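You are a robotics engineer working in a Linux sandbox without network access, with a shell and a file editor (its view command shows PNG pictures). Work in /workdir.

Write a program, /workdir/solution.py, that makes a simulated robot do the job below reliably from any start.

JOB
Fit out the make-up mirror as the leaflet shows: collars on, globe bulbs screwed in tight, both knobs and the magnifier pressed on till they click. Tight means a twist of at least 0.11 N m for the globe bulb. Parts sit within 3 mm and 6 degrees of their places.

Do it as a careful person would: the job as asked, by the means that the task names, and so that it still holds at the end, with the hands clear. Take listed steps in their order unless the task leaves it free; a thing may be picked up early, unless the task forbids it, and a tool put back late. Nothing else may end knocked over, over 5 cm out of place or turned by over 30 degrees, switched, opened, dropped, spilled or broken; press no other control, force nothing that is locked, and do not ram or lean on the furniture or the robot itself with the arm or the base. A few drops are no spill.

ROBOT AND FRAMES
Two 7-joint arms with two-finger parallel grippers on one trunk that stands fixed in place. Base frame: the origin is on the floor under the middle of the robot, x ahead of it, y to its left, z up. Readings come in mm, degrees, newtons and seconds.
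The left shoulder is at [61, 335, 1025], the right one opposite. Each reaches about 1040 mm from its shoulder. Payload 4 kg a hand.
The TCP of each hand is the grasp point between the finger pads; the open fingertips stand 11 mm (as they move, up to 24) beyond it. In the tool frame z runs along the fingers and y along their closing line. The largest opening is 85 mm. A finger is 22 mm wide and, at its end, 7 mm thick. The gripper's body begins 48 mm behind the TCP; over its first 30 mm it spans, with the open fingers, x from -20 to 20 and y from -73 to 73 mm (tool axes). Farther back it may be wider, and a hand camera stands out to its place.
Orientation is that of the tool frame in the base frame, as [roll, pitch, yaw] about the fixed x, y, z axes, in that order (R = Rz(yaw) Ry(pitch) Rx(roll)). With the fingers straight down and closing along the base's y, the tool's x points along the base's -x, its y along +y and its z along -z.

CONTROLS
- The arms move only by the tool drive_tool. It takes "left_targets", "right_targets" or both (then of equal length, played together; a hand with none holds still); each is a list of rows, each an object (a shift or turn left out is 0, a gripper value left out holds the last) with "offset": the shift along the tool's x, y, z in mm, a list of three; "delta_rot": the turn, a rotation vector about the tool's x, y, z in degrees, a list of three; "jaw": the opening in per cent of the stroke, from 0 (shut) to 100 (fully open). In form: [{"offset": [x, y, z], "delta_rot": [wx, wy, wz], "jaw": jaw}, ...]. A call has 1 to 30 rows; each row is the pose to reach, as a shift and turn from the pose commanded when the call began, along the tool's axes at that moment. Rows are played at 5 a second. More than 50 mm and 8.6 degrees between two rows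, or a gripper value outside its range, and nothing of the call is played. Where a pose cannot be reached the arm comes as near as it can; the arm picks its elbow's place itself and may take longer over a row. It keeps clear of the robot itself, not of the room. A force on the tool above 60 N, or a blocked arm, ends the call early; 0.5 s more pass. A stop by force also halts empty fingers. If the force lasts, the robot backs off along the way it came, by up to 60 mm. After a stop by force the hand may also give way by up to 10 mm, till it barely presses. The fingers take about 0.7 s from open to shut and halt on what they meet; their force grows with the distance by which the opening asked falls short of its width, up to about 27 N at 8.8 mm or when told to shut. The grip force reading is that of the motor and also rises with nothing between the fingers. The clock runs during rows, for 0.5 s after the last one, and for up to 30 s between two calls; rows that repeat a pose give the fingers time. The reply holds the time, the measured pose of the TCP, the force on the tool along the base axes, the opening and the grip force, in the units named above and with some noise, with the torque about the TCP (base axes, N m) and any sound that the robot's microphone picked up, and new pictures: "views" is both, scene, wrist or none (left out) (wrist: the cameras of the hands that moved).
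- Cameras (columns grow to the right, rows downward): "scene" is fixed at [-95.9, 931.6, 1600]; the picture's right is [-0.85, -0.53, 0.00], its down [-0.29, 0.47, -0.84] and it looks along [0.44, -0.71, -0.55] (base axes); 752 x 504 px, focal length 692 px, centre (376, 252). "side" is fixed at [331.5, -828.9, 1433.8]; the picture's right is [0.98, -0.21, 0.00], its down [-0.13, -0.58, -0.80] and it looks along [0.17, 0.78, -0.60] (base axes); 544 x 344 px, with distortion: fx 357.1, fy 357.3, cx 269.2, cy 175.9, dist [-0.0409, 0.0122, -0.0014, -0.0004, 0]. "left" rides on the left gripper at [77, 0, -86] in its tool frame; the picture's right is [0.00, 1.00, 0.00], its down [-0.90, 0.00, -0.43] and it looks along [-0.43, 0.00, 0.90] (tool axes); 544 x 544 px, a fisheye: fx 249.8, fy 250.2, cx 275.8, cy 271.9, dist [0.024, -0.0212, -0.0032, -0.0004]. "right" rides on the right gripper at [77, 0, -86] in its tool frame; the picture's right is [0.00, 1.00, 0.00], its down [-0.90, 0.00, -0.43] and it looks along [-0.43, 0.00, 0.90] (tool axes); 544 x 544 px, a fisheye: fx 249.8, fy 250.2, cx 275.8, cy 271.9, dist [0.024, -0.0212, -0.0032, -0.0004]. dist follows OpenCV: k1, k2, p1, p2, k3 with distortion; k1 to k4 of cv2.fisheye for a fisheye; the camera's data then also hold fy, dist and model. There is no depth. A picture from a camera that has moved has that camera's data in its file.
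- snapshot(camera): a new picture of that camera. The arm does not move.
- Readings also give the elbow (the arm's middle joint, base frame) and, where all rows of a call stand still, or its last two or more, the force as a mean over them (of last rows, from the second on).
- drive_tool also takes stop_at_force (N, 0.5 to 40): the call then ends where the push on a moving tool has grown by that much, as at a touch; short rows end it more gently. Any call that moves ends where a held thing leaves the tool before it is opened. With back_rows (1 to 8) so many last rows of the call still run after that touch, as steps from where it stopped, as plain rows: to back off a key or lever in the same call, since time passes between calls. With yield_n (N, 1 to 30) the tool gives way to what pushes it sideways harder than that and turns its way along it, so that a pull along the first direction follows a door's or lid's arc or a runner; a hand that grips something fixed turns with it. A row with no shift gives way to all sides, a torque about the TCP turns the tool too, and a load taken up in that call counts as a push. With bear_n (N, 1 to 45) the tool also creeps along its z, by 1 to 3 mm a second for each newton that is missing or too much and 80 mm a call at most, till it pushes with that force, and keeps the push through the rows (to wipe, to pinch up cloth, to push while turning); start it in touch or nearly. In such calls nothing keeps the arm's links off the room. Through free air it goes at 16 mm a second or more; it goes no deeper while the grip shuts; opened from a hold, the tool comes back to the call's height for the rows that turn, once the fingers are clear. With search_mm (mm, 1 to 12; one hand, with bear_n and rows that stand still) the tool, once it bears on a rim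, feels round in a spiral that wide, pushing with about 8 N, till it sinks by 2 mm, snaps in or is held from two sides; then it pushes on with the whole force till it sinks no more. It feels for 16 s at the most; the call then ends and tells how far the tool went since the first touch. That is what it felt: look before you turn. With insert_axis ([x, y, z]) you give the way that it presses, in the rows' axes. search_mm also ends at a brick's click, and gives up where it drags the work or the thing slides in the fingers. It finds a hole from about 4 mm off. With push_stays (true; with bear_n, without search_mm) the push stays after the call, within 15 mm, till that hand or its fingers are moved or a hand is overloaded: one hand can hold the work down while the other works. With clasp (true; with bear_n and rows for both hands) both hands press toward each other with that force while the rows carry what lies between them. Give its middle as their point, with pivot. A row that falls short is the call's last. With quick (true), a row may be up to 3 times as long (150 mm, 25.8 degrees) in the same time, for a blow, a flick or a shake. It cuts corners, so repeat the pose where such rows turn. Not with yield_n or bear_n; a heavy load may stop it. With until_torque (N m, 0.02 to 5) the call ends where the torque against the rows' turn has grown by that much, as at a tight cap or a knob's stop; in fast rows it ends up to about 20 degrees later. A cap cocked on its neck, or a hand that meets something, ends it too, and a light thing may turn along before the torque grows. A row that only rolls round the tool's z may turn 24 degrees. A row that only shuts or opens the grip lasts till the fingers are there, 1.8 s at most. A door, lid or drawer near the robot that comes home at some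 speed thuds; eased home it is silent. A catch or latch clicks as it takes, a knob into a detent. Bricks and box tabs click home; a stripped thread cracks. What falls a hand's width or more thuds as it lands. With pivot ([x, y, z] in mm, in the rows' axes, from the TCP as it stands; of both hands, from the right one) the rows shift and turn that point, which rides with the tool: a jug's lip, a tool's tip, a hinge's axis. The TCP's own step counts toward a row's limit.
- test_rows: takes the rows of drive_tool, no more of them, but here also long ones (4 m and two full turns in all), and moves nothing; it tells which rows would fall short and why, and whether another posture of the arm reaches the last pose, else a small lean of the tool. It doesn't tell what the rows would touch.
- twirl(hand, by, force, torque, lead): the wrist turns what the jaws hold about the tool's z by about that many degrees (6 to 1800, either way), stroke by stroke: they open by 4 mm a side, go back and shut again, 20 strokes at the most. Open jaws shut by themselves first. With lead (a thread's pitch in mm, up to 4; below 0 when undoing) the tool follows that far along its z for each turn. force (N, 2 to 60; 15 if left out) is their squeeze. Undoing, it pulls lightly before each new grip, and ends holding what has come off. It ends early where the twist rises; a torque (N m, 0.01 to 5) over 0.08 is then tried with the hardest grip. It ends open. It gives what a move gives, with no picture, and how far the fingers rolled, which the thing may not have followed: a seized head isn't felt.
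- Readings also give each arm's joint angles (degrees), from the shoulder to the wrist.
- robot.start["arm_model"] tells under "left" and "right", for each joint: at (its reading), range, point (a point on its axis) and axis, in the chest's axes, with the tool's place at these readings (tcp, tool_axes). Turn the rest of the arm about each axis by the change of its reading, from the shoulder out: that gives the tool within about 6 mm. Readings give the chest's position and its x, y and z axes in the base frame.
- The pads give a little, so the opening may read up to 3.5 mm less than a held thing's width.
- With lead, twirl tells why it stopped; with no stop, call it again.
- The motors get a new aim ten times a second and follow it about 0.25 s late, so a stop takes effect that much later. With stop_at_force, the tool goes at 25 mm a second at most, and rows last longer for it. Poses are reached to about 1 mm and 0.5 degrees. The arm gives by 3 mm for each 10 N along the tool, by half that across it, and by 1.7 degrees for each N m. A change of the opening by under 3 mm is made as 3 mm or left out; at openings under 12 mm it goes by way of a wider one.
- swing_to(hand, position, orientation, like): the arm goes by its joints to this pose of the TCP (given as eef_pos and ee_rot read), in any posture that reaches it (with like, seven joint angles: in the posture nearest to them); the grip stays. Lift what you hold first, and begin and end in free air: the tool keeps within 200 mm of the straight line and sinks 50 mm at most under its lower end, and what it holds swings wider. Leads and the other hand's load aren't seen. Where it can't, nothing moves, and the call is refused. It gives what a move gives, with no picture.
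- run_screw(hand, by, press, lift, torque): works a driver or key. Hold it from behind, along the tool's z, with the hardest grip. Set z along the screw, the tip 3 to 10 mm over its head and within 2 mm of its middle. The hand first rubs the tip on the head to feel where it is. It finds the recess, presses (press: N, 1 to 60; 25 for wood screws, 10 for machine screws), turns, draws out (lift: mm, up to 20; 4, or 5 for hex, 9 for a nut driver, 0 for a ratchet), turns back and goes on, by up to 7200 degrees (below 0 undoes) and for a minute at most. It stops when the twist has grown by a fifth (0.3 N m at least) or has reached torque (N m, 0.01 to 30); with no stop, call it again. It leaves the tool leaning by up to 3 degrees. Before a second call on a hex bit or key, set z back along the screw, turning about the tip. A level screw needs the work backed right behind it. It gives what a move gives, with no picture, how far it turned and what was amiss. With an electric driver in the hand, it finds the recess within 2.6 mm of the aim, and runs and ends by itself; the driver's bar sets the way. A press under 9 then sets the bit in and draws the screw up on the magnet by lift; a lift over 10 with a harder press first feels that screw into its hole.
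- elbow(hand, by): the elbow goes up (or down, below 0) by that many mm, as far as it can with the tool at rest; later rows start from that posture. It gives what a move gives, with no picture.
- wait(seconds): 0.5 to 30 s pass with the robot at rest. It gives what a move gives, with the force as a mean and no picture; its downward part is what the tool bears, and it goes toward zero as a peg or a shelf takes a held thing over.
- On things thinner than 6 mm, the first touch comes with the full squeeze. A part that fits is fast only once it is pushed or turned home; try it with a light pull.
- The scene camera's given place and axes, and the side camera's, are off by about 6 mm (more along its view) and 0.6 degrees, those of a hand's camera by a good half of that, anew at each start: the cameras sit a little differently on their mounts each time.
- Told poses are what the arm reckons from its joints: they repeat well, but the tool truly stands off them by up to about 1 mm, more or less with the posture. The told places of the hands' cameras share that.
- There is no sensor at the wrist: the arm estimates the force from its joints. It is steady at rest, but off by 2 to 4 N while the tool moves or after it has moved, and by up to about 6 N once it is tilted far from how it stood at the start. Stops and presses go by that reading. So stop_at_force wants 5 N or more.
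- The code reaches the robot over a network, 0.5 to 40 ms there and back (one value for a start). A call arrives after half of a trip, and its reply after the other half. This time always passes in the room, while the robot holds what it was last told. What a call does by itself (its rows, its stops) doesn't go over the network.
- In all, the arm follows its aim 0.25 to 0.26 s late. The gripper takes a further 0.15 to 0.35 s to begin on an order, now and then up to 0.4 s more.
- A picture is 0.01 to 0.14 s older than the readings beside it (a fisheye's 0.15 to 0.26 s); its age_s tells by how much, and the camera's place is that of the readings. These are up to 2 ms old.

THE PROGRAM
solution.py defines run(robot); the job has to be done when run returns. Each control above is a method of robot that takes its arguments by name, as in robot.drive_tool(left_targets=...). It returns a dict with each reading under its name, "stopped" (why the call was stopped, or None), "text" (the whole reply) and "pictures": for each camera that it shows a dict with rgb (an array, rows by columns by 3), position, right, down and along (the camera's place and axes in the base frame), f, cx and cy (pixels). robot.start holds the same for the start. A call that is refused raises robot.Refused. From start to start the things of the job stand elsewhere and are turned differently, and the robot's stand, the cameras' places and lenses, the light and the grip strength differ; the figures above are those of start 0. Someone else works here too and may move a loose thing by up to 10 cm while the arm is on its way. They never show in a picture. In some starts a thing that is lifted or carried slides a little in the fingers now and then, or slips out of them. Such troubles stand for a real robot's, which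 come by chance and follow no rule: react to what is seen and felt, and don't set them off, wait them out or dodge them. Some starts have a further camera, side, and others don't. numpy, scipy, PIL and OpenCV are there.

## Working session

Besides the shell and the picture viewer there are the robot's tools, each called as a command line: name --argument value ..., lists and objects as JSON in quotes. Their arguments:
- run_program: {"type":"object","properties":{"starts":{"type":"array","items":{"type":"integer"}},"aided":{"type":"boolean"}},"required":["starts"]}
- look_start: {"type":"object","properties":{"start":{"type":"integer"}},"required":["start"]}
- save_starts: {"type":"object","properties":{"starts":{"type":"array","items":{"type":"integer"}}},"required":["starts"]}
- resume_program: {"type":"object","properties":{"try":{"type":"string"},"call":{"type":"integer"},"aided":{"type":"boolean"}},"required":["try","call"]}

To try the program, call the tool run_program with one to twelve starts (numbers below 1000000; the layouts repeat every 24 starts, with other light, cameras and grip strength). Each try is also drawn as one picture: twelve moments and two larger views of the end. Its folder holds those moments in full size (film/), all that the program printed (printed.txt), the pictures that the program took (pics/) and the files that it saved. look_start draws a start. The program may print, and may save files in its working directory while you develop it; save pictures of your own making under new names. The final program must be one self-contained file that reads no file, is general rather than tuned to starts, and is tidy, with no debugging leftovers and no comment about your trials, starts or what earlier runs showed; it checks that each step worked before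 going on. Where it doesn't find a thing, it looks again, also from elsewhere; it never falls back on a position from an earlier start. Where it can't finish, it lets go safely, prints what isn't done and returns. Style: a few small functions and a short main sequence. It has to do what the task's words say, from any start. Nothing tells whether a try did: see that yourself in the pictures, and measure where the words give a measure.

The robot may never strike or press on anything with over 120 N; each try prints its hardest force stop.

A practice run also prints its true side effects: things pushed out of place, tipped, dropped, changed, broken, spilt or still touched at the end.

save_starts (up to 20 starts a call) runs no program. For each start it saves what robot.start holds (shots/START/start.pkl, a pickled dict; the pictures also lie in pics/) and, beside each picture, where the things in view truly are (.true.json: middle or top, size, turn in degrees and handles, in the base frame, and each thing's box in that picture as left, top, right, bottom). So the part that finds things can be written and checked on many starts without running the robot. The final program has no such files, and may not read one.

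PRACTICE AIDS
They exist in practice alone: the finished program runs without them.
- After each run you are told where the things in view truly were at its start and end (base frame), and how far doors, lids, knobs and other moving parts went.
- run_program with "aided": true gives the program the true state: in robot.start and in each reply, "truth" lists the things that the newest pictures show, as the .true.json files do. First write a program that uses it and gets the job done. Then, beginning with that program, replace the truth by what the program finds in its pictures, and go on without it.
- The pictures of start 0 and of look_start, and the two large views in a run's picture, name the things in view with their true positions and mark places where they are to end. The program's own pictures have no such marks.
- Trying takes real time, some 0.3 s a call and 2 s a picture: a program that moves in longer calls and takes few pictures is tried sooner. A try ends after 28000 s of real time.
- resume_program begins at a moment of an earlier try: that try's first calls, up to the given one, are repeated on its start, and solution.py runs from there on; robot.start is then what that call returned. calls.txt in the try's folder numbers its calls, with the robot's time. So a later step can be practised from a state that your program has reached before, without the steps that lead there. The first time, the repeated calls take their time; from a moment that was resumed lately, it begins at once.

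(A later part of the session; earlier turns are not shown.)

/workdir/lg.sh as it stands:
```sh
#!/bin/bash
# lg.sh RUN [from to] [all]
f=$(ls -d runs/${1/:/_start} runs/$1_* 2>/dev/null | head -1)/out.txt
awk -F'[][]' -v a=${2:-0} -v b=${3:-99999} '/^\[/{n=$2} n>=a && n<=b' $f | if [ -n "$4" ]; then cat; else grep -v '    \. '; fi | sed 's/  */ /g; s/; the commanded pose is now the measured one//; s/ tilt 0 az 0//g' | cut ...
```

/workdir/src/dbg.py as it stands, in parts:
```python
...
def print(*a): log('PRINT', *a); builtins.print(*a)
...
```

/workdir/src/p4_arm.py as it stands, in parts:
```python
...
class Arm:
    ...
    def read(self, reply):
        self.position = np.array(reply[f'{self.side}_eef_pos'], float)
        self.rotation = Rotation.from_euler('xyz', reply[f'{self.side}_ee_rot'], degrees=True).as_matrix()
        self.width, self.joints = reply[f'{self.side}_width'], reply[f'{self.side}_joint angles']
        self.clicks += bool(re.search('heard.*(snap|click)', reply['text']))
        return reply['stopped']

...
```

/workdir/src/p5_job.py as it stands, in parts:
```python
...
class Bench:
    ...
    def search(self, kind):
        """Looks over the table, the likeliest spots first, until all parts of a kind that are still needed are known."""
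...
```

```bash
cd /workdir; cat b1.py b3.py b4.py mkbench.py lay.py; python lay.py | head -80
```

```text
from rp import *
cases=pickle.load(open('bench.pkl','rb'))
for c in cases: c['vs']=[V(l) for l in c['ls']]
def run(f,show=True,name=''):
    E=[];tiles=[]
    for c in cases:
        ax=f(c); d=c['globe']-c['truth']
        e=angle(ax,UP)-c['tilt']; az=((bearing(ax)-bearing(d)+180)%360-180)*np.sin(np.radians(c['tilt'])); E.append((e,az))
        if abs(e)>6 or abs(az)>12:
            if show: print(c['name'],c['tilt'],round(e,1),round(az,1),end='; ')
            tiles+=[draw(v,[('stem',c['globe'],ax)],c['globe']-10*unit(d),h=55,S=200) for v in c['vs']]
    E=abs(np.array(E)); print('\n',name,'tilt err pct',np.percentile(E[:,0],[50,80,90,95,100]),'az',np.percentile(E[:,1],[50,90,100]),'bad',len(tiles)//2)
    if tiles and show: sheet(tiles[:32],8)
if __name__=='__main__':
    run(lambda c: with_axis(c['vs'],Thing('bulb',c['globe'],UP),c['pose']).axis)
from b1 import *
import copy
def edges(v,img,floor):
    gx, gy = (cv2.Scharr(img, -1, *order) / 32 for order in ((1, 0), (0, 1)))
    a, b = dot(gx, gx) - dot(gy, gy), 2 * dot(gx, gy)
    strongest = cv2.dilate(np.hypot(a, b), None) + floor
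    w=copy.copy(v); w.sharp=(np.dstack([a / strongest, b / strongest, np.ones_like(a)]) * v.free[..., None]).astype(np.float32); w.blurred=cv2.GaussianBlur(w.sharp,None,1.5); return w
def prep(c,sig=0.12,lum=0.0,floor=0.002):
    out=[]
    for v in c['vs']:
        lg=np.log(cv2.GaussianBlur(v.rgb,None,0.7)+15); grey=lg.mean(2); ch=lg-grey[...,None]
        tint=np.median(sample(ch,v.pixel(c['globe']+10*circle(UP,UP)[0])[None])[0],0)
        pale=np.exp(-dot(ch-tint,ch-tint)/sig**2)
        rough=np.tanh(cv2.GaussianBlur(abs(grey-cv2.GaussianBlur(grey,None,2)),None,1)/0.05)
        out.append((v,pale,rough))
    return out
def interior(c,P,axes,wp=1,wr=1,wo=0):
    tot=0
    for v,pale,rough in P:
        radial=circle(unit(v.eye-c['globe']),UP+0.3)[0][::3]
        pts=lambda balls,share: np.hstack([c['globe']+al*axes[:,None]+share*r*radial for al,r in balls])
        tot=tot+wp*sample(pale,v.pixel(pts(BALLS[1:],0.75))).mean(1)+wr*sample(rough*pale,v.pixel(pts(BALLS[2:],0.45))).mean(1)
    return tot/len(P)
def climb(score,size):
    mean, spread = np.zeros(size), np.eye(size)
    for step in range(10):
        tries = mean + RANDOM.standard_normal((160, size)) @ spread
        best = tries[np.argsort(0.002*dot(tries,tries)-score(tries,step>2))[:16]]
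        spread = np.linalg.cholesky((best - mean).T @ (best - mean) / len(best) + 1e-6 * np.eye(size)).T
        mean = best.mean(0)
    return mean
AX=unit(RANDOM.standard_normal((3000,3)))
def est(c,wp=1,wr=1,we=1,sig=0.12,pe=0,fine=None):
    P=prep(c,sig); tips=c['globe']-42*AX; axes=AX[tips[:,2]>ground(c['pose'],tips)-6]
    vs=[edges(v,np.dstack([np.sqrt(cv2.GaussianBlur(v.rgb,None,0.7)+10),pe*pale]).astype(np.float32),0.03 if not pe else 0.2) for v,pale,_ in P] if pe else c['vs']
    sc=lambda axes,sharp,wp,wr,we: interior(c,P,axes,wp,wr)+we*evidence(vs,'stem',c['globe']+0*axes,axes,sharp)
    g=axes[sc(axes,False,wp,wr,we).argmax()]
    f=fine or (wp,wr,we)
    return unit(g+0.07*climb(lambda t,s: sc(unit(g+0.07*t),s,*f),3))
if __name__=='__main__':
    for k in [dict(),dict(we=0),dict(wr=0.5),dict(pe=12),dict(pe=12,fine=(1,0,1)),dict(fine=(1,0,1))]:
        run(lambda c: est(c,**k),show=False,name=k)
from rp import *
import collections
# collar score at each socket from overview pictures, by whether a bulb is in it
out=collections.defaultdict(list)
for s in (0,1,2,8,14):
    L=load(f'016:{s}')
    for l in L:
        if l['width']>80 and len(l['fits'])==1 and l['fits'][0][0]=='bulb' and l['truth']:
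            v=V(l); T=l['truth']
            for t in T:
                if 'collar' in t['name']:
                    c=np.array(t['centre'])+(0,0,.5); b=[u for u in T if 'bulb' in u['name'] and length((u['centre']-c)[:2])<5]
                    f=refine([v],Thing('collar',c,UP),(0.7,0.7,0),0); out['bulb' if b else 'open'].append(f.score)
                    if b: out['globe'].append(refine([v],Thing('bulb',np.array(b[0]['centre'])+12*UP,UP),(0.7,0.7,0),0).score)
for k in out: print(k,len(out[k]),(100*np.percentile(out[k],[0,5,25,50,75,95,100])).round())
from rp import *
cal=pickle.load(open('cal.pkl','rb')); cases=[]
def pack(l,mount): 
    pic={k:l[k] for k in ('position','right','down','along','f','fy','cx','cy','dist')} if 'pic' not in l else l['pic']
    return dict(pic=pic,png=l['png'] if 'png' in l else cv2.imencode('.png',l['rgb'])[1],mount=mount,p=l['p'],R=l['R'],width=l['width'])
for r in sorted(glob.glob('runs/01[01]_*')):
    L=pickle.load(open(r+'/log.pkl','rb'))
    C=[l for l in L if l['tag']=='close' and l['side']=='right']
    for a,b in zip(C[::2],C[1::2]):
        ls=[pack(l,cal[r,'right'][3:]) for l in (a,b)]; t=a['thing']; pose=cal[r,'right'][:3]
        F=find([V(l) for l in ls],'bulb',pose,np.array(t['centre']),30); f=max(F,key=lambda f:f.score)
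        cases.append(dict(name=r[5:],ls=ls,globe=f.centre,truth=np.array(t['centre']),tilt=t['tilt'],pose=pose))
for r in sorted(glob.glob('runs/01[56]_*')):
    L=pickle.load(open(r+'/log.pkl','rb')); seen={}
    for i,(a,b) in enumerate(zip(L,L[1:])):
        for sh,c,ax in a['fits']:
            if sh=='stem' and any(s=='stem' and (c==c2).all() for s,c2,_ in b['fits']):
                ts=[t for t in b['truth']+a['truth'] if 'bulb' in t['name'] and abs(length(t['centre']-c)-12)<5 and t['tilt']>30]
                if not ts: continue
                k=tuple(ts[0]['centre']); seen[k]=seen.get(k,0)+1
                if seen[k]>5: continue
                m=[t for l in L for t in l['truth'] or [] if 'mirror' in t['name']][0]['centre']
                cases.append(dict(name=r[5:]+f'/{i}',ls=[pack(l,l['mount']) for l in (a,b)],globe=c,truth=np.array(ts[0]['centre']),tilt=ts[0]['tilt'],pose=np.array([m[0],m[1],0.])))
pickle.dump(cases,open('bench.pkl','wb')); print(len(cases))
import json,glob,numpy as np
def things(s):
    seen={}
    for f in glob.glob(f'shots/{s}/pics/*.true.json'):
        for t in json.load(open(f))['things']: seen[(t['name'],tuple(t['centre']))]=t
    return list(seen.values())
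if __name__=='__main__':
  for s in range(24):
    T=things(s); m=np.array([t for t in T if 'mirror' in t['name']][0]['centre'])
    print(s,m[:2].astype(int),len(T),' '.join(f"({t['centre'][0]-m[0]:.0f},{t['centre'][1]-m[1]:.0f},{t['centre'][2]-800:.0f})t{t['tilt']}" for t in T if 'bulb' in t['name'] and (t['tilt']>3 or t['centre'][2]!=841)))
0 [625  20] 16 (-19,-455,17)t77 (-115,-462,17)t77
1 [725 -80] 16 (-58,-179,22)t77 (-18,-410,17)t79 (-72,-367,22)t77
2 [673 -74] 16 (-143,-349,20)t69 (-19,-378,22)t77
3 [725 -80] 16 (39,-191,21)t78 (-118,-446,17)t77 (29,-386,22)t77
4 [725  20] 16 (-35,-367,21)t71 (-106,-380,21)t71
5 [675 -30] 16 (33,-192,27)t103 (46,-379,22)t77 (-96,-438,17)t77
6 [625 -30] 16 (-106,-376,22)t77 (28,-442,17)t77
7 [725  20] 16 (-105,-188,26)t102 (-10,-378,22)t77 (-118,-376,22)t77
8 [625 -30] 16 (-125,-172,21)t78 (-130,-358,25)t96 (-61,-361,22)t77 (90,-286,22)t77
9 [625  70] 16 (-138,-194,21)t78 (29,-190,26)t102 (-48,-373,22)t77 (81,-367,22)t77
10 [675 -80] 16 (-37,-191,26)t102 (28,-191,26)t102 (-53,-346,26)t102 (-115,-378,22)t77 (9,-414,17)t77
11 [675 -80] 16 (-23,-396,19)t63 (-113,-340,37)t0
12 [625 -80] 16 (36,-398,19)t63 (-117,-351,27)t102 (-147,-443,17)t77
13 [725  20] 16 (-90,-451,17)t77 (15,-358,26)t98
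14 [725 -80] 16 (12,-190,27)t103 (-45,-416,28)t131 (-119,-366,22)t77
15 [675 -80] 16 (-50,-368,22)t77 (13,-440,17)t77 (-125,-388,19)t63
16 [625  20] 16 (-103,-357,21)t71 (-27,-376,21)t71
17 [625  20] 16 (-50,-487,17)t77 (-77,-443,17)t77
18 [675 -30] 16 (49,-394,19)t63 (-104,-409,27)t130 (-53,-355,21)t78
19 [725 -80] 16 (-73,-374,21)t71 (50,-379,21)t71
20 [725 -30] 16 (-49,-190,26)t98 (-125,-349,26)t102 (-18,-420,17)t79 (31,-360,22)t77
21 [725 -80] 16 (-48,-181,22)t77 (30,-189,27)t103 (-117,-372,22)t77 (10,-391,22)t77
22 [675  70] 16 (-46,-349,21)t78 (41,-372,22)t77 (-148,-396,18)t85
23 [ 675 -130] 16 (41,-364,22)t77 (-40,-358,22)t77 (-117,-364,21)t78
```

```bash
cd /workdir; ls runs; cat rp.py sh1.py; W=200 ./lg.sh 016:1 | head -150
```

```text
003_start0
004_start0
005_start0
006_start0
007_start0
008_start0
009_start0
010_start1
010_start23
011_start10
011_start11
011_start14
011_start18
011_start2
011_start20
011_start3
011_start4
011_start5
011_start7
011_start8
011_start9
012_start0
013_start0
014_start0
015_start0
016_start0
016_start1
016_start14
016_start2
016_start5
016_start8
import pickle,glob,sys,time
from clean import *
import clean
from PIL import Image
np.set_printoptions(precision=1,suppress=True,linewidth=200)
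def load(run):
    L=pickle.load(open((glob.glob('runs/'+run.replace(':','_start'))+glob.glob(f'runs/{run}_*'))[0]+'/log.pkl','rb')); return L
def V(l): return View(dict(l['pic'],rgb=cv2.imdecode(l['png'],1)),l['mount'],l['p'],l['R'],l['width'])
def draw(v,fits,centre=None,h=55,S=220,mask=False):
    u=v.pixel(fits[0][1] if centre is None else np.array(centre,float)).round().astype(int) if h<272 else np.array([272,272]); k=S/(2*h)
    rgb=v.rgb*(0.6+0.4*v.free[...,None]) if mask else v.rgb
    im=cv2.resize(np.ascontiguousarray(np.pad(rgb,((h,h),(h,h),(0,0)))[u[1]:u[1]+2*h,u[0]:u[0]+2*h]).astype(np.uint8),(S,S),interpolation=cv2.INTER_CUBIC)
    for sh,c,a in fits:
        P,_,w=outline(sh,c[None],a[None],v.eye); w=np.broadcast_to(w,P.shape[:2])
        for q in ((v.pixel(P[0][w[0]>0])-u+h+.5)*k-.5): cv2.circle(im,tuple(int(x) for x in (q*16).round()),16,(255,0,0),-1,cv2.LINE_AA,4)
    return im
def sheet(tiles,cols,out='v/a.png'):
    tiles=tiles+[tiles[0]*0]*(-len(tiles)%cols)
    Image.fromarray(np.vstack([np.hstack(tiles[i:i+cols]) for i in range(0,len(tiles),cols)])).save(out)
if __name__=='__main__':
    L=load(sys.argv[1]); h=int(sys.argv[2]); idx=list(map(int,sys.argv[3:])); t=[]
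    for i in idx:
        l=L[i]; t.append(draw(V(l),l['fits'],h=h if l['fits'] else 272,S=400 if len(idx)>4 else 600,mask=True))
    sheet(t,min(4,len(t)) if len(idx)>4 else min(2,len(t)))
from rp import *
# sh1.py half size cols  run:start/idx[@x,y,z] ...
h,S,cols=map(int,sys.argv[1:4]); t=[]; Ls={}
for a in sys.argv[4:]:
    r,rest=a.split('/'); L=Ls.setdefault(r,None) or load(r); Ls[r]=L
    idx,_,c=rest.partition('@'); c=np.array(eval(c),float) if c else None
    for i in map(int,idx.split(',')):
        l=L[i]; t.append(draw(V(l),l['fits'],centre=c,h=h if (l['fits'] or c is not None) else 272,S=S))
sheet(t,cols)
[0] > find_mirror
[6] > overview right -70
[6] < overview ([ 712. -116.4 976.2], R(lean 15 to 21 yaw 91))
[10] > overview right 0
[10] < overview ([688.7 -99.8 971.9], R(lean 15 to 21 yaw 21))
[14] > overview right 70
[14] < overview ([695.4 -71.9 976.2], R(lean 15 to 21 yaw -49))
[19] register [1, 2, 3] [725. -79.8 0.1] moved [ 0. -1.8 2.1] n 18 [-1.4 0.4 5.5 0.3 -0.1 -0.1]
[21] > overview left 70
[21] < overview ([710. -30.8 971.8], R(lean 20 to -31 yaw -101))
[25] > overview left 0
[25] < overview ([684.4 -43. 966.1], R(lean 20 to -31 yaw -31))
[29] > overview left -70
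[29] < overview ([685.4 -71.4 971.8], R(lean 20 to -31 yaw 39))
[34] register [4, 5, 6] [725.9 -80.6 -0.2] moved [ 0.8 -0.8 -0.2] n 17 [ 3. -2.6 -1.7 -0.2 0.2 -0. ]
[34] > complete magnifier(-98, 0)
[34] > put_on magnifier(-98, 0)
[34] > scan [641.6 189.7 820. ]
[43] < scan 
 <collar [616. 199.7 810.2] s 0.68> 
 <collar [615.7 134.1 810.4] tilt 5 az -12 s 0.68> 
 <collar [681.3 133.9 810.8] s 0.66> 
 <collar [674.4 189.1 810.6] s 0.65> 
 <collar [746.8 199. 810.7] s 0.65> 
 <magnifier [684.6 270.4 811.8] tilt 7 az -114 s 0.47> 
 <collar [752.2 117.4 821.7] s 0.34>
[43] > scan [684.6 270.4 811.8]
[52] < scan 
 <collar [615.9 199.6 811.1] s 0.69> 
 <collar [746.5 198.9 810.6] s 0.68> 
 <collar [673.9 189.2 810.6] s 0.66> 
 <magnifier [683.5 269.4 814.4] s 0.61> 
 <knob [769.6 323.7 811.3] tilt 13 az 100 s 0.55> 
 <knob [756.1 269.2 813.3] s 0.54> 
 <collar [678.4 144.1 821.9] s 0.38>
[52] > pick (<magnifier [683.5 269.4 814.4] s 0.61>, left, <grip tilt 15 w 52 c 0.1>, R(lean 15 to -10 yaw -10), R(lean 15 to -40 yaw -40))
[57] refine pick pic [11] <magnifier [682.9 269.9 814.4] s 0.63> moved [-0.6 0.6 0. ] 0.0 truth-seen [-0.9 0.1 0.6] tilt 0
[64] register [12] [725.7 -81.3 -0.2] moved [-0.1 -0.7 -0. ] n 4 
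[64] refine line_up pic [12] <magnifier [593.5 -51.2 862.8] tilt 1 az 175 s 0.49> moved [-0.4 0.4 -0.3] 0.5 truth-seen [-0.5 0.2 1.2] tilt 0
[71] > inspect left magnifier(-98, 0)
[72] > overview left 0
[72] < overview ([685.1 -44.5 966.1], R(lean 20 to -31 yaw -31))
[77] register [13] [725.6 -81.1 -0.1] moved [-0.2 0.3 0. ] n 7 
[77] refine inspect pic [13] <magnifier [627.1 -80.9 842.3] s 0.36> moved [-0.5 -0. -0.7] 0.0 truth-seen [-0.1 0.9 0.7] tilt 0
[77] < inspect -0.65
[77] > complete knob(-100, -62)
[77] > put_on knob(-100, -62)
[77] > scan [756.1 269.2 813.3]
[87] < scan 
 <collar [673.9 190.1 811.7] s 0.67> 
 <collar [745.9 199.6 811. ] s 0.66> 
 <knob [756.2 269.6 814.4] s 0.62> 
 <knob [769.6 324.1 811. ] tilt 14 az 91 s 0.62>
[87] > pick (<knob [756.2 269.6 814.4] s 0.62>, left, <grip tilt 30 w 23.0 c 0.6>, R(lean 30 to -10 yaw -10), R(lean 30 to -90 yaw -90))
[92] refine pick pic [16] <knob [756.1 269.7 814.4] s 0.62> moved [-0. 0.2 0. ] 0.0 truth-seen [-1.1 0.3 -0.4] tilt 0
[99] register [17] [725.8 -81.3 -0.2] moved [ 0.2 -0.2 -0. ] n 3 
[99] refine line_up pic [17] <knob [625.6 -96.9 866. ] tilt 2 az -26 s 0.45> moved [-0.7 0.8 -3.2] 2.4 truth-seen [ 0.4 -0.1 3. ] tilt 1
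[105] > inspect left knob(-100, -62)
[106] > overview left 0
[106] < overview ([685.1 -44.5 966.1], R(lean 20 to -31 yaw -31))
[111] register [18] [725.8 -80.8 -0.1] moved [-0. 0.5 0. ] n 8 
[111] refine inspect pic [18] <knob [ 625.5 -142.6 841.6] s 0.68> moved [-0.1 -0.1 -0.4] 0.0 truth-seen [-0.5 0.6 0.4] tilt 0
[111] < inspect -0.45
[111] > complete knob(-100, 62)
[111] > put_on knob(-100, 62)
[111] > scan [769.6 324.1 811. ]
[120] < scan 
 <collar [746.1 199.3 810.7] s 0.67> 
 <knob [769.6 324. 810.7] tilt 15 az 88 s 0.65>
[120] > pick (<knob [769.6 324. 810.7] tilt 15 az 88 s 0.65>, left, <grip tilt 30 w 23.0 c 0.6>, R(lean 33 to -24 yaw 4), R(lean 30 to -90 yaw -90))
[125] refine pick pic [21] <knob [769.3 324.1 810.7] tilt 15 az 88 s 0.61> moved [-0.3 0.1 0. ] 0.0 truth-seen [-1.3 -0.1 0.3] tilt 15
[132] register [22] [725.7 -81.3 -0.1] moved [-0.1 -0.5 0. ] n 7 
[132] refine line_up pic [22] <knob [626.8 25.2 856.6] tilt 1 az 77 s 0.52> moved [-0.3 -0. -0.1] 0.8 truth-seen [-0.8 0.8 1.4] tilt 2
[139] > inspect left knob(-100, 62)
[140] > overview left 0
[140] < overview ([685.1 -44.5 966.1], R(lean 20 to -31 yaw -31))
[145] register [23] [726. -80.9 -0.1] moved [ 0.3 0.4 -0. ] n 9 
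[145] refine inspect pic [23] <knob [625.9 -18.4 841.3] s 0.68> moved [-0.2 0.3 -0.7] 0.0 truth-seen [-0.9 0.4 0.7] tilt 0
[145] < inspect -0.68
[145] > complete collar(95, 118)
[145] > put_on collar(95, 118)
[145] > scan [752.2 117.4 821.7]
[154] < scan 
 <collar [674.2 189.5 811.6] s 0.70> 
 <collar [760. 111.2 810.4] s 0.68> 
 <collar [681.1 134.4 810.2] s 0.67> 
 <collar [746.6 199.7 810.6] s 0.66>
[154] > pick (<collar [760. 111.2 810.4] s 0.68>, left, <grip tilt 35 w 36 c 0.8>, R(lean 35 to -20 yaw -20), R(lean 35 to -20 yaw -20))
[159] refine pick pic [26] <collar [759.9 111.3 810.4] s 0.69> moved [-0.1 0.1 0. ] 0.0 truth-seen [-0.9 0.7 0.6] tilt 0
[166] register [27] [725.6 -81.2 -0.2] moved [-0.4 -0.2 -0. ] n 3 
[166] refine line_up pic [27] <collar [779. 52.8 868.9] tilt 2 az 139 s 0.42> moved [-0.4 -0.3 5. ] 1.6 truth-seen [-1. 1.2 -3.9] tilt 0
[172] > inspect left collar(95, 118)
[173] > overview left 0
[173] < overview ([684.9 -44.4 966.1], R(lean 20 to -31 yaw -31))
[178] register [28] [725.9 -80.9 -0.1] moved [0.4 0.2 0. ] n 9 
[178] refine inspect pic [28] <collar [821.4 36.8 840.3] s 0.58> moved [ 0.2 -0. 0.8] 0.0 truth-seen [-1.4 0.2 -1.3] tilt 0
[178] < inspect 0.84
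[178] > complete collar(20, 118)
[178] > put_on collar(20, 118)
[178] > scan [681.1 134.4 810.2]
[187] < scan 
 <collar [616.2 199.2 811.5] s 0.70> 
 <collar [616.1 134.4 810.6] s 0.67> 
 <collar [746.2 199. 811.3] s 0.67> 
 <collar [681. 134. 810.7] s 0.67> 
 <collar [674.5 189.4 810.5] s 0.66>
[187] > pick (<collar [681. 134. 810.7] s 0.67>, left, <grip tilt 20 w 36 c 0.2>, R(lean 20 to -30 yaw -30), R(lean 20 to -20 yaw -20))
[192] refine pick pic [31] <collar [680.9 134.3 810.7] s 0.64> moved [-0.1 0.3 0. ] 0.0 truth-seen [-0.9 0.7 0.3] tilt 0
[199] register [32] [725.6 -81.2 -0.1] moved [-0.3 -0.3 0. ] n 6 
[199] refine line_up pic [32] <collar [703.9 52.4 866.4] tilt 3 az 3 s 0.38> moved [ 0.2 -0.3 3.5] 3.0 truth-seen [-1.9 1.6 -2.4] tilt 0
[205] > inspect left collar(20, 118)
[206] > overview left 0
[206] < overview ([684.9 -44.4 966.1], R(lean 20 to -31 yaw -31))
[211] register [33] [725.9 -81. -0.1] moved [0.4 0.2 0. ] n 8 
[211] refine inspect pic [33] <collar [745.9 36.9 839.4] s 0.65> moved [-0.3 -0.1 -0.1] 0.0 truth-seen [-0.9 0.1 -0.4] tilt 0
[211] < inspect -0.06
[211] > complete collar(-55, 118)
[211] > put_on collar(-55, 118)
[211] > scan [616.1 134.4 810.6]
[221] < scan 
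 <collar [615.8 134. 810.4] s 0.68> 
 <collar [616.3 199.2 810.6] s 0.67> 
 <collar [674.3 189.1 810.6] s 0.66>
[221] > pick (<collar [615.8 134. 810.4] s 0.68>, left, <grip tilt 10 w 36 c 0.1>, R(lean 10 to -20 yaw -20), R(lean 10 to -30 yaw -30))
[226] refine pick pic [36] <collar [615.8 134.4 810.4] s 0.64> moved [0. 0.3 0. ] 0.0 truth-seen [-0.8 0.6 0.6] tilt 0
[233] register [37] [725.7 -81.3 -0.2] moved [-0.3 -0.3 -0.1] n 6 
[233] refine line_up pic [37] <collar [631.4 59.7 860.6] tilt 2 az -17 s 0.39> moved [-0.3 -0.1 1.1] 2.3 truth-seen [-0.4 0.3 -0.6] tilt 0
[240] > inspect left collar(-55, 118)
[241] > overview left 0
[241] < overview ([685.1 -44.5 966.1], R(lean 20 to -31 yaw -31))
[246] register [38] [725.9 -81.2 -0.1] moved [0.2 0.1 0. ] n 8 
[246] refine inspect pic [38] <collar [671.2 36.7 839.9] s 0.66> moved [ 0. -0.2 0.4] 0.0 truth-seen [-1.2 0.3 -0.9] tilt 0
[246] < inspect 0.39
[246] > complete collar(95, -118)
[246] > put_on collar(95, -118)
[246] > scan [746.2 199. 811.3]
[255] < scan 
 <collar [673.9 189.6 810.5] s 0.68> 
 <collar [746. 199.6 810.8] s 0.67> 
 <collar [616. 199.8 810.5] s 0.60>
[255] > pick (<collar [746. 199.6 810.8] s 0.67>, left, <grip tilt 55 w 36 c 1.9>, R(lean 55 to -10 yaw -10), R(lean 55 to -40 yaw -40))
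[260] refine pick pic [41] <collar [746.2 199.2 810.8] s 0.59> moved [ 0.2 -0.4 0. ] 0.0 truth-seen [-1.2 0.8 0.2] tilt 0
[267] register [42] [725.7 -80.9 -0.1] moved [-0.2 0.3 -0. ] n 1 
[267] refine line_up pic [42] <collar [ 785.3 -170.7 867.2] tilt 6 az -166 s 0.39> moved [-0.8 0.6 3.8] 6.5 truth-seen [ 0.7 0.7 -3.2] tilt 0
[273] > inspect left collar(95, -118)
[274] > overview left 0
[274] < overview ([685. -44.1 966.1], R(lean 20 to -31 yaw -31))
[279] register [43] [726. -81.2 -0.1] moved [ 0.3 -0.3 -0. ] n 8 
[279] refine inspect pic [43] <collar [ 820.6 -199.6 840. ] s 0.63> moved [-0.2 -0.1 0.5] 0.0 truth-seen [-0.6 0.6 -1. ] tilt 0
[279] < inspect 0.47
```

```bash
cd /workdir; W=200 ./lg.sh 016:1 330 620 | grep -v overview | head -170
```

```text
[333] register [52] [726.3 -81.4 -0.1] moved [ 0.2 -0.3 0. ] n 4 
[333] refine line_up pic [52] <collar [ 636.5 -169.4 870.6] tilt 6 az -50 s 0.33> moved [-0.1 0.2 2.7] 6.4 truth-seen [-0.5 0.4 -1.6] tilt 1
[339] > inspect left collar(-55, -118)
[345] register [53] [726.2 -81.1 -0.1] moved [-0. 0.3 0. ] n 8 
[345] refine inspect pic [53] <collar [ 671.4 -199.2 839.8] s 0.43> moved [ 0.3 -0.2 0.3] 0.0 truth-seen [-0.4 1.2 -0.8] tilt 0
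[345] < inspect 0.26
[345] > complete bulb(95, 118)
[345] > put_on bulb(95, 118)
[345] > scan [ 640.7 -350.9 820. ]
[356] refine with_axis stem pic [54, 55] <bulb [ 642.4 -451.8 825.3] tilt 85 az -157 s 0.31> moved [0. 0. 0.] 0.9 truth-seen [-0.4 0.2 -2.3] tilt 77
[356] refine with_axis stem pic [54, 55] <bulb [ 679.2 -257. 824.7] tilt 79 az 7 s 0.74> moved [0. 0. 0.] 1.8 truth-seen [-0.5 -0.6 -0.4] tilt 77
[356] < scan 
 <bulb [ 685.5 -319. 853.2] s 0.66> 
 <bulb [ 685.5 -381. 853.2] s 0.65> 
 <bulb [ 642.4 -451.8 825.3] tilt 85 az -157 s 0.57> 
 <bulb [ 679.2 -257. 824.7] tilt 79 az 7 s 0.53> 
 <bulb [ 747.7 -318.9 853.3] s 0.39>
[356] > scan [ 770.7 -351.2 820. ]
[364] refine with_axis stem pic [56, 57] <bulb [ 679.4 -256.9 824.8] tilt 79 az 7 s 0.64> moved [0. 0. 0.] 1.4 truth-seen [-0.7 -0.7 -0.5] tilt 77
[364] < scan 
 <bulb [ 685.5 -381.2 853.4] s 0.70> 
 <bulb [ 685.4 -318.9 853.2] s 0.69> 
 <bulb [ 747.5 -318.9 853. ] s 0.66> 
 <bulb [ 679.4 -256.9 824.8] tilt 79 az 7 s 0.54>
[364] > scan [ 640.5 -490.9 820. ]
[373] refine with_axis stem pic [58, 59] <bulb [ 642.2 -452. 824.8] tilt 80 az -157 s 0.41> moved [0. 0. 0.] 1.0 truth-seen [-0.1 0.4 -0.7] tilt 77
[373] refine with_axis stem pic [58, 59] <bulb [ 714.5 -500.6 819.5] tilt 82 az -57 s 0.62> moved [0. 0. 0.] 2.4 truth-seen [-1.1 0.6 -0.7] tilt 79
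[373] < scan 
 <bulb [ 642.2 -452. 824.8] tilt 80 az -157 s 0.61> 
 <bulb [ 685.8 -380.7 852.4] s 0.59> 
 <bulb [ 714.5 -500.6 819.5] tilt 82 az -57 s 0.48>
[373] > scan [ 714.5 -500.6 819.5]
[382] refine with_axis stem pic [60, 61] <bulb [ 642.1 -451.8 825. ] tilt 79 az -156 s 0.49> moved [0. 0. 0.] 4.0 truth-seen [ 0.1 0.1 -0.8] tilt 77
[382] refine with_axis stem pic [60, 61] <bulb [ 714. -500.5 819.9] tilt 80 az -59 s 0.56> moved [0. 0. 0.] 2.2 truth-seen [-0.9 0.4 -0.8] tilt 79
[382] < scan 
 <bulb [ 685.2 -380.8 852.9] s 0.62> 
 <bulb [ 642.1 -451.8 825. ] tilt 79 az -156 s 0.58> 
 <bulb [ 714. -500.5 819.9] tilt 80 az -59 s 0.53>
[382] > pick (<bulb [ 714. -500.5 819.9] tilt 80 az -59 s 0.53>, right, <grip tilt 65 w 40 c 4.1>, R(lean 23 to 74 yaw -53), R(lean 65 to 30 yaw 30))
[387] refine pick pic [62] <bulb [ 713.9 -500.5 819.9] tilt 80 az -59 s 0.62> moved [-0.1 -0. 0. ] 0.0 truth-seen [-0.8 0.4 -0.8] tilt 79
[394] register [63] [726.2 -81.1 -0.1] moved [0. 0. 0.] n 0 
[394] refine line_up pic [63] <bulb [784.7 14.1 905. ] tilt 0 az -60 s 0.24> moved [0.8 0.6 0.8] 0.0 truth-seen [-0.7 -0.1 -2. ] tilt 1
[400] > inspect right bulb(95, 118)
[406] register [64] [725.8 -80.4 0.1] moved [-0.5 0.7 0.2] n 9 
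[406] refine inspect pic [64] <bulb [820.3 37.9 886.6] s 0.42> moved [-0.2 0.1 0.6] 0.0 truth-seen [-0.3 -0.9 -0.6] tilt 0
[406] < inspect 7.58
[406] > tighten bulb(95, 118)
[413] register [65] [725.4 -81.3 -0. ] moved [-0.3 -0.9 -0.1] n 5 
[413] refine tighten pic [65] <bulb [821. 36.6 887.4] s 0.43> moved [ 0.5 -0.1 1.4] 0.0 truth-seen [-1. 0.4 -1.4] tilt 0
[507] > inspect left bulb(95, 118)
[513] register [66] [726. -81.4 -0.1] moved [ 0.6 -0.2 -0.1] n 9 
[513] refine inspect pic [66] <bulb [821.3 36.3 880.2] s 0.53> moved [ 0.1 -0. 1.2] 0.0 truth-seen [-1.3 0.7 -1.2] tilt 0
[513] < inspect 1.19
[513] > complete bulb(20, 118)
[513] > put_on bulb(20, 118)
[513] > scan [ 747.5 -318.9 853. ]
[524] refine with_axis stem pic [67, 68] <bulb [ 679.4 -257.1 824.9] tilt 78 az 6 s 0.62> moved [0. 0. 0.] 2.3 truth-seen [-0.8 -0.6 -0.4] tilt 77
[524] < scan 
 <bulb [ 685.5 -318.9 853.4] s 0.71> 
 <bulb [ 685.5 -381. 853.7] s 0.67> 
 <bulb [ 747.4 -318.9 853.7] s 0.66> 
 <bulb [ 679.4 -257.1 824.9] tilt 78 az 6 s 0.59>
[524] > pick (<bulb [ 747.4 -318.9 853.7] s 0.66>, right, <grip tilt 30 w 40 c 0.4>, R(lean 30 to 0 yaw 0), R(lean 30 to 30 yaw 30))
[529] refine pick pic [69] <bulb [ 747.4 -319.4 853.7] s 0.66> moved [ 0. -0.5 0. ] 0.0 truth-seen [-0.4 0.4 -0.7] tilt 0
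[536] register [70] [725.9 -80.5 -0. ] moved [-0.1 0.9 0.1] n 4 
[536] refine line_up pic [70] <bulb [707.3 13.6 894.2] tilt 0 az 90 s 0.29> moved [-0.2 -0.2 -1.8] 0.0 truth-seen [-0.3 0.4 -0.2] tilt 0
[544] > inspect right bulb(20, 118)
[550] register [71] [725.7 -80.1 0.1] moved [-0.2 0.4 0.2] n 9 
[550] refine inspect pic [71] <bulb [745.6 37.9 886.7] s 0.57> moved [0.2 0. 0.7] 0.0 truth-seen [-0.6 -0.9 -0.7] tilt 0
[550] < inspect 7.70
[550] > tighten bulb(20, 118)
[557] register [72] [726.1 -81.2 -0.2] moved [ 0.4 -1.1 -0.3] n 6 
[557] refine tighten pic [72] <bulb [746.4 36.4 886.1] s 0.35> moved [-0.1 -0.3 0.1] 0.0 truth-seen [-1.4 0.6 -0.1] tilt 0
```

View /workdir/start0/pics/000_scene.png

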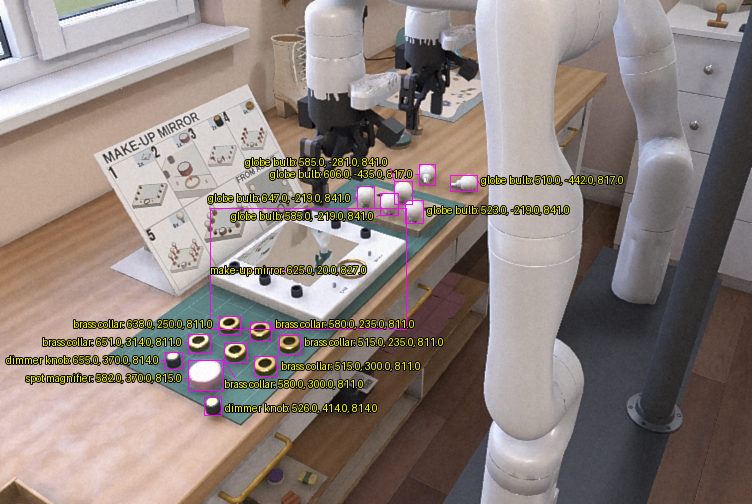

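```bash
cd /workdir; cat > z2.py <<'E'
import re,sys,glob,numpy as np
for f in sorted(glob.glob(f'runs/{sys.argv[1]}_*/out.txt')):
    L=open(f).read().split('\n'); print(f)
    for i,l in enumerate(L):
        if 'refine line_up' in l and sys.argv[2] in l:
            out=[]; prev=None; z0=None
            for m in L[i+1:i+14]:
                if '    . ' not in m: break
                p=np.array(eval(re.search(r't [\d.]+ (\[.*?\])',m)[1]))
                if 'stop_at' in m or 'bear_n' in m:
                    if z0 is None: z0=prev
                    d=p-z0; out.append(('S' if 'bear_n' in m else 'L')+f"{-d[2]:.1f}"+(f"~{np.hypot(*d[:2]):.0f}" if 'bear_n' in m else '')+('!' if 'stopped' in m or 'Stopped' in m else '')+('*' if 'heard' in m else ''))
                prev=p
            print('  ',l.split()[0],re.search(r's ([\d.-]+)>',l)[1],l[l.index('moved'):][:90].replace('  ',' '),' '.join(out))
E
python z2.py 016 bulb
```

```text
runs/016_start0/out.txt
   [433] 0.25 moved [ 1.2 0.7 -0.9] 0.0 truth-seen [3.1 1.8 1.3] tilt 14 L5.3! S11.0~5 L11.3!
   [553] 0.33 moved [ 1.  0.3 -0.4] 0.0 truth-seen [-0.2 1.4 -0. ] tilt 2 L11.6 L11.6!
   [669] 0.14 moved [ 2.6 -2.6 -4. ] 0.0 truth-seen [-3.4 3.7 3. ] tilt 0 L10.6! L10.6!
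   [784] 0.16 moved [-1.4 -4. -4.6] 0.0 truth-seen [1. 5.2 3.4] tilt 0 L9.8 L9.8!
   [902] 0.28 moved [-0.7 -0.8 -0.3] 0.0 truth-seen [0. 1.5 0.3] tilt 0 L10.7! L10.7!
   [1016] 0.22 moved [-0.7 -0.3 -1.6] 0.0 truth-seen [ 0.3 1. -0.9] tilt 0 L10.4 L10.4!
runs/016_start1/out.txt
   [394] 0.24 moved [0.8 0.6 0.8] 0.0 truth-seen [-0.7 -0.1 -2. ] tilt 1 L8.4! L8.5!
   [536] 0.29 moved [-0.2 -0.2 -1.8] 0.0 truth-seen [-0.3 0.4 -0.2] tilt 0 L11.2 L11.2!
   [654] 0.25 moved [-1.2 1.4 0.2] 0.0 truth-seen [ 1.5 -1.4 -0.1] tilt 3 L9.6! L9.6!
   [767] 0.26 moved [ 0.3 -0. -2.2] 0.0 truth-seen [-0.3 -0.1 -0. ] tilt 1 L8.4 L11.8!
   [886] 0.23 moved [-0.3 -0.2 -1.2] 0.0 truth-seen [0.2 0.4 0.7] tilt 0 L11.9 L11.9!
   [1107] 0.32 moved [ 1.1 0.2 -1.3] 0.0 truth-seen [-0.3 -0.5 0.8] tilt 2 L12.4 L12.4!
runs/016_start14/out.txt
   [432] 0.30 moved [-0.3 -0.6 -0.1] 0.0 truth-seen [-0.4 1.7 -0.2] tilt 0 L10.8 L10.8!
   [552] 0.27 moved [-1. -1.6 -1.6] 0.0 truth-seen [-1.  1.6 0.8] tilt 0 L12.4 L12.4!
   [693] 0.24 moved [0.3 2.9 0.5] 0.0 truth-seen [-1.3 -2.3 -0.4] tilt 2 L9.6! L9.6!
   [809] 0.32 moved [-0.4 -0.1 -1.8] 0.0 truth-seen [0.4 0.6 0.4] tilt 0 L12.0! L12.1!
   [945] 0.26 moved [-0.1 -0.6 0.9] 0.0 truth-seen [-1.1 1. -0.3] tilt 2 L7.2! S10.7~1 L10.7!
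   [1078] 0.17 moved [-0.7 0.6 0.8] 0.0 truth-seen [-0.6 1.5 -0.6] tilt 2 L6.9! S10.7~1! L10.8!
runs/016_start2/out.txt
   [494] 0.28 moved [-0.6 -0.8 -1.5] 0.0 truth-seen [1.5 0.2 0.7] tilt 2 L7.7! L7.4!
   [611] 0.24 moved [2.7 4.6 0.5] 0.0 truth-seen [ 0.1 -4.7 -0.7] tilt 2 L7.2 S10.5~4! L10.5!
   [726] 0.12 moved [ 2.2 -4.3 -0.3] 0.0 truth-seen [-1.5 3.9 -0.1] tilt 4 L8.5 L10.3!
   [839] 0.19 moved [ 2.  3.9 -2.6] 0.0 truth-seen [-1.3 -4.1 1.6] tilt 0 L9.5 L13.7!
   [952] 0.10 moved [2.3 4.3 0.9] 0.0 truth-seen [-0.8 -4.6 -1.2] tilt 0 L9.6 L9.6!
   [1064] 0.14 moved [ 0.1 -0.1 -0.3] 0.0 truth-seen [ 0.7 -0.9 -0.6] tilt 0 L9.6! L9.6!
runs/016_start5/out.txt
   [443] 0.28 moved [ 0.9 -0.2 -1.7] 0.0 truth-seen [-1.1 0.4 1.4] tilt 2 L12.1 L12.1!
   [559] 0.32 moved [ 6.3 2.9 -2.3] 0.0 truth-seen [-8.8 0.6 1.7] tilt 19 L5.9 S23.9~13! L24.1!
   [620] 0.29 moved [ 0.1 -0.3 -0.2] 0.0 truth-seen [-0.4 -0.1 0.8] tilt 0 L10.2 L11.0!
   [734] 0.27 moved [-0.7 -1.7 -1.1] 0.0 truth-seen [-0.6 0.4 1.6] tilt 0 L10.9 L12.3!
   [849] 0.25 moved [-1.7 -0.7 -0.5] 0.0 truth-seen [ 0.2 -0.5 1.6] tilt 7 L6.4! S11.4~5 L11.4!
   [1119] 0.22 moved [0.3 0.4 0.2] 0.0 truth-seen [-0.5 -0.6 0.3] tilt 2 L11.0 L11.0!
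runs/016_start8/out.txt
   [389] 0.27 moved [ 1.7 1.3 -2.5] 0.0 truth-seen [-0.1 1.  1.8] tilt 1 L12.0 L13.4!
   [508] 0.34 moved [ 1.1 1.2 -3.3] 0.0 truth-seen [-0.4 0.7 2.8] tilt 1 L10.0 L13.8!
   [624] 0.29 moved [ 0.7 0.5 -2.1] 0.0 truth-seen [0.3 1.4 1.3] tilt 4 L4.9! S11.4~2! L11.4!
   [740] 0.22 moved [ 0. -0.3 -2.6] 0.0 truth-seen [1.1 1.8 1. ] tilt 0 L11.6 L11.6!
   [852] 0.27 moved [-0.3 -0.3 -3.5] 0.0 truth-seen [1.7 1.8 0.9] tilt 0 L11.0 L11.0!
```

```bash
cd /workdir; python z2.py 016 collar | cut -c1-130 | head -30;  python z2.py 016 knob | cut -c1-130;  python z2.py 016 magn | cut -c1-130
```

```text
runs/016_start0/out.txt
   [162] 0.36 moved [-0.6 -0.9 1.6] 0.9 truth-seen [ 0.7 1.5 -0.6] tilt 0 L19.4 L19.4!
   [195] 0.36 moved [-0.1 -0.5 0.8] 1.9 truth-seen [-0.2 0.3 -0.5] tilt 0 L18.7 L18.9!
   [272] 0.36 moved [ 0. -0.7 0.5] 1.8 truth-seen [ 0.3 0.3 -0.6] tilt 0 L20.1 L20.2!
   [304] 0.43 moved [-0.8 0.1 4.1] 5.3 truth-seen [ 0.2 0.3 -3. ] tilt 0 L16.4 L16.9!
   [337] 0.33 moved [ 0.4 -1.1 3.3] 1.8 truth-seen [-0.  1.5 -2.5] tilt 0 L17.8 L17.9!
   [370] 0.38 moved [ 0.2 -0.4 3.1] 2.6 truth-seen [-0.7 0.9 -2. ] tilt 0 L19.2 L19.2!
runs/016_start1/out.txt
   [166] 0.42 moved [-0.4 -0.3 5. ] 1.6 truth-seen [-1.  1.2 -3.9] tilt 0 L16.5 L16.6!
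   [199] 0.38 moved [ 0.2 -0.3 3.5] 3.0 truth-seen [-1.9 1.6 -2.4] tilt 0 L17.6! L17.6!
   [233] 0.39 moved [-0.3 -0.1 1.1] 2.3 truth-seen [-0.4 0.3 -0.6] tilt 0 L19.6 L19.6!
   [267] 0.39 moved [-0.8 0.6 3.8] 6.5 truth-seen [ 0.7 0.7 -3.2] tilt 0 L15.9 L16.1!
   [300] 0.38 moved [-1.  0.8 5.6] 3.5 truth-seen [ 0.  0.3 -4.2] tilt 0 L15.5 L15.4!
   [333] 0.33 moved [-0.1 0.2 2.7] 6.4 truth-seen [-0.5 0.4 -1.6] tilt 1 L17.2 L18.1!
runs/016_start14/out.txt
   [182] 0.38 moved [-0.5 -0.7 2.1] 4.3 truth-seen [ 0.8 0.7 -2.7] tilt 1 L16.2 L17.5!
   [216] 0.40 moved [ 0.6 -0.7 2.4] 3.5 truth-seen [-0.5 0.1 -2.7] tilt 1 L18.0 L18.2!
   [249] 0.40 moved [-0. -0.9 -0.4] 2.1 truth-seen [ 0.2 0.6 -0.1] tilt 1 L19.0 L19.1!
   [302] 0.40 moved [-1. -0.9 0.1] 3.1 truth-seen [0.7 0.4 0.4] tilt 1 L20.4 L20.7!
   [334] 0.42 moved [-1. -0.1 3.9] 1.2 truth-seen [ 0.5 0.5 -3.6] tilt 0 L16.5! L16.7!
   [368] 0.31 moved [-0.1 -0.8 3.2] 7.0 truth-seen [ 0.5 0.8 -2.3] tilt 0 L2.3! S18.5~1 L18.5!
runs/016_start2/out.txt
   [261] 0.40 moved [-0.3 -0.7 2.4] 4.2 truth-seen [-0.1 0.8 -2.1] tilt 1 L16.4 L17.8!
   [294] 0.34 moved [-0.3 -1.  1. ] 2.9 truth-seen [-0.3 0.8 -0.5] tilt 0 L19.2 L19.2!
   [328] 0.36 moved [-0.5 -0.8 1.2] 1.8 truth-seen [ 0.3 0.9 -0.9] tilt 0 L19.1 L19.1!
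   [362] 0.33 moved [ 0.1 -0.7 3.4] 5.7 truth-seen [-0.3 0.3 -3.3] tilt 0 L16.3 L16.3!
   [395] 0.39 moved [-0.2 -0.2 4.5] 2.3 truth-seen [-0. -0. -4.] tilt 0 L17.1 L17.1!
   [429] 0.36 moved [-0.4 -0.1 2.5] 5.0 truth-seen [-0.4 0.3 -2.6] tilt 0 L17.1 L17.8!
runs/016_start5/out.txt
   [173] 0.38 moved [-0. -1.1 0.4] 3.6 truth-seen [-0.4 1. -1.7] tilt 5 L18.3 L19.8!
runs/016_start0/out.txt
   [95] 0.44 moved [-0.1 0.5 -2.2] 1.9 truth-seen [ 0.5 -0.2 0.9] tilt 0 L14.6 L15.9!*
   [128] 0.51 moved [-0.1 -0.3 -1.2] 3.4 truth-seen [0.5 0.2 0. ] tilt 3 L13.9 L15.6!*
runs/016_start1/out.txt
   [99] 0.45 moved [-0.7 0.8 -3.2] 2.4 truth-seen [ 0.4 -0.1 3. ] tilt 1 L15.4 L18.8!*
   [132] 0.52 moved [-0.3 -0. -0.1] 0.8 truth-seen [-0.8 0.8 1.4] tilt 2 L15.2 L16.9!*
runs/016_start14/out.txt
   [106] 0.48 moved [-0.6 -1.1 -0.4] 5.4 truth-seen [ 0.8 -0.2 2.1] tilt 4 L15.1 L16.7!*
   [139] 0.53 moved [-0.5 -0.5 0.4] 2.1 truth-seen [0.7 0.7 0.5] tilt 1 L13.8 L20.7!*
runs/016_start2/out.txt
   [151] 0.51 moved [-0.4 -0.6 -0.1] 5.5 truth-seen [ 0.  0. -0.2] tilt 5 L13.5 L14.9!*
   [185] 0.60 moved [-0.6 -0.2 -1.5] 1.7 truth-seen [ 0.6 -0.1 -0.1] tilt 1 L13.9 L15.0!*
runs/016_start5/out.txt
   [105] 0.49 moved [-0.3 -0.7 -1.5] 1.6 truth-seen [-0.  1.  0.6] tilt 0 L14.8 L16.3!*
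   [138] 0.48 moved [-1.6 -0.6 -2. ] 4.8 truth-seen [1.5 0.9 1.9] tilt 1 L9.8! L17.4!*
runs/016_start8/out.txt
   [97] 0.50 moved [-0.2 -0.2 -1.7] 2.3 truth-seen [ 0.5 -0.6 -1.3] tilt 0 L13.3 L14.5!*
   [130] 0.52 moved [-0.6 0.  0.3] 1.3 truth-seen [ 0.5 -0.7 -0.4] tilt 1 L13.7 L21.6!*
runs/016_start0/out.txt
   [62] 0.43 moved [-1.  0.1 -0.9] 1.2 truth-seen [0.8 0.7 0.5] tilt 1 L9.9 L11.5!*
runs/016_start1/out.txt
   [64] 0.49 moved [-0.4 0.4 -0.3] 0.5 truth-seen [-0.5 0.2 1.2] tilt 0 L7.1 S11.2~1!* L11.2!
runs/016_start14/out.txt
   [63] 0.46 moved [-1.5 -0.3 -2.1] 2.5 truth-seen [0.7 0.7 1.3] tilt 0 L10.5 L10.6!
runs/016_start2/out.txt
   [63] 0.41 moved [-0.4 -0.3 -1.7] 1.9 truth-seen [0.3 0.4 1. ] tilt 0 L10.6 L11.9!*
runs/016_start5/out.txt
   [72] 0.47 moved [-1.4 0. -1.1] 0.4 truth-seen [ 1.1 -0.  1.2] tilt 0 L8.1 L12.3!*
runs/016_start8/out.txt
   [64] 0.40 moved [-0.9 0. -0.8] 0.9 truth-seen [0.5 0. 0.6] tilt 1 L10.9 L12.2!*
```

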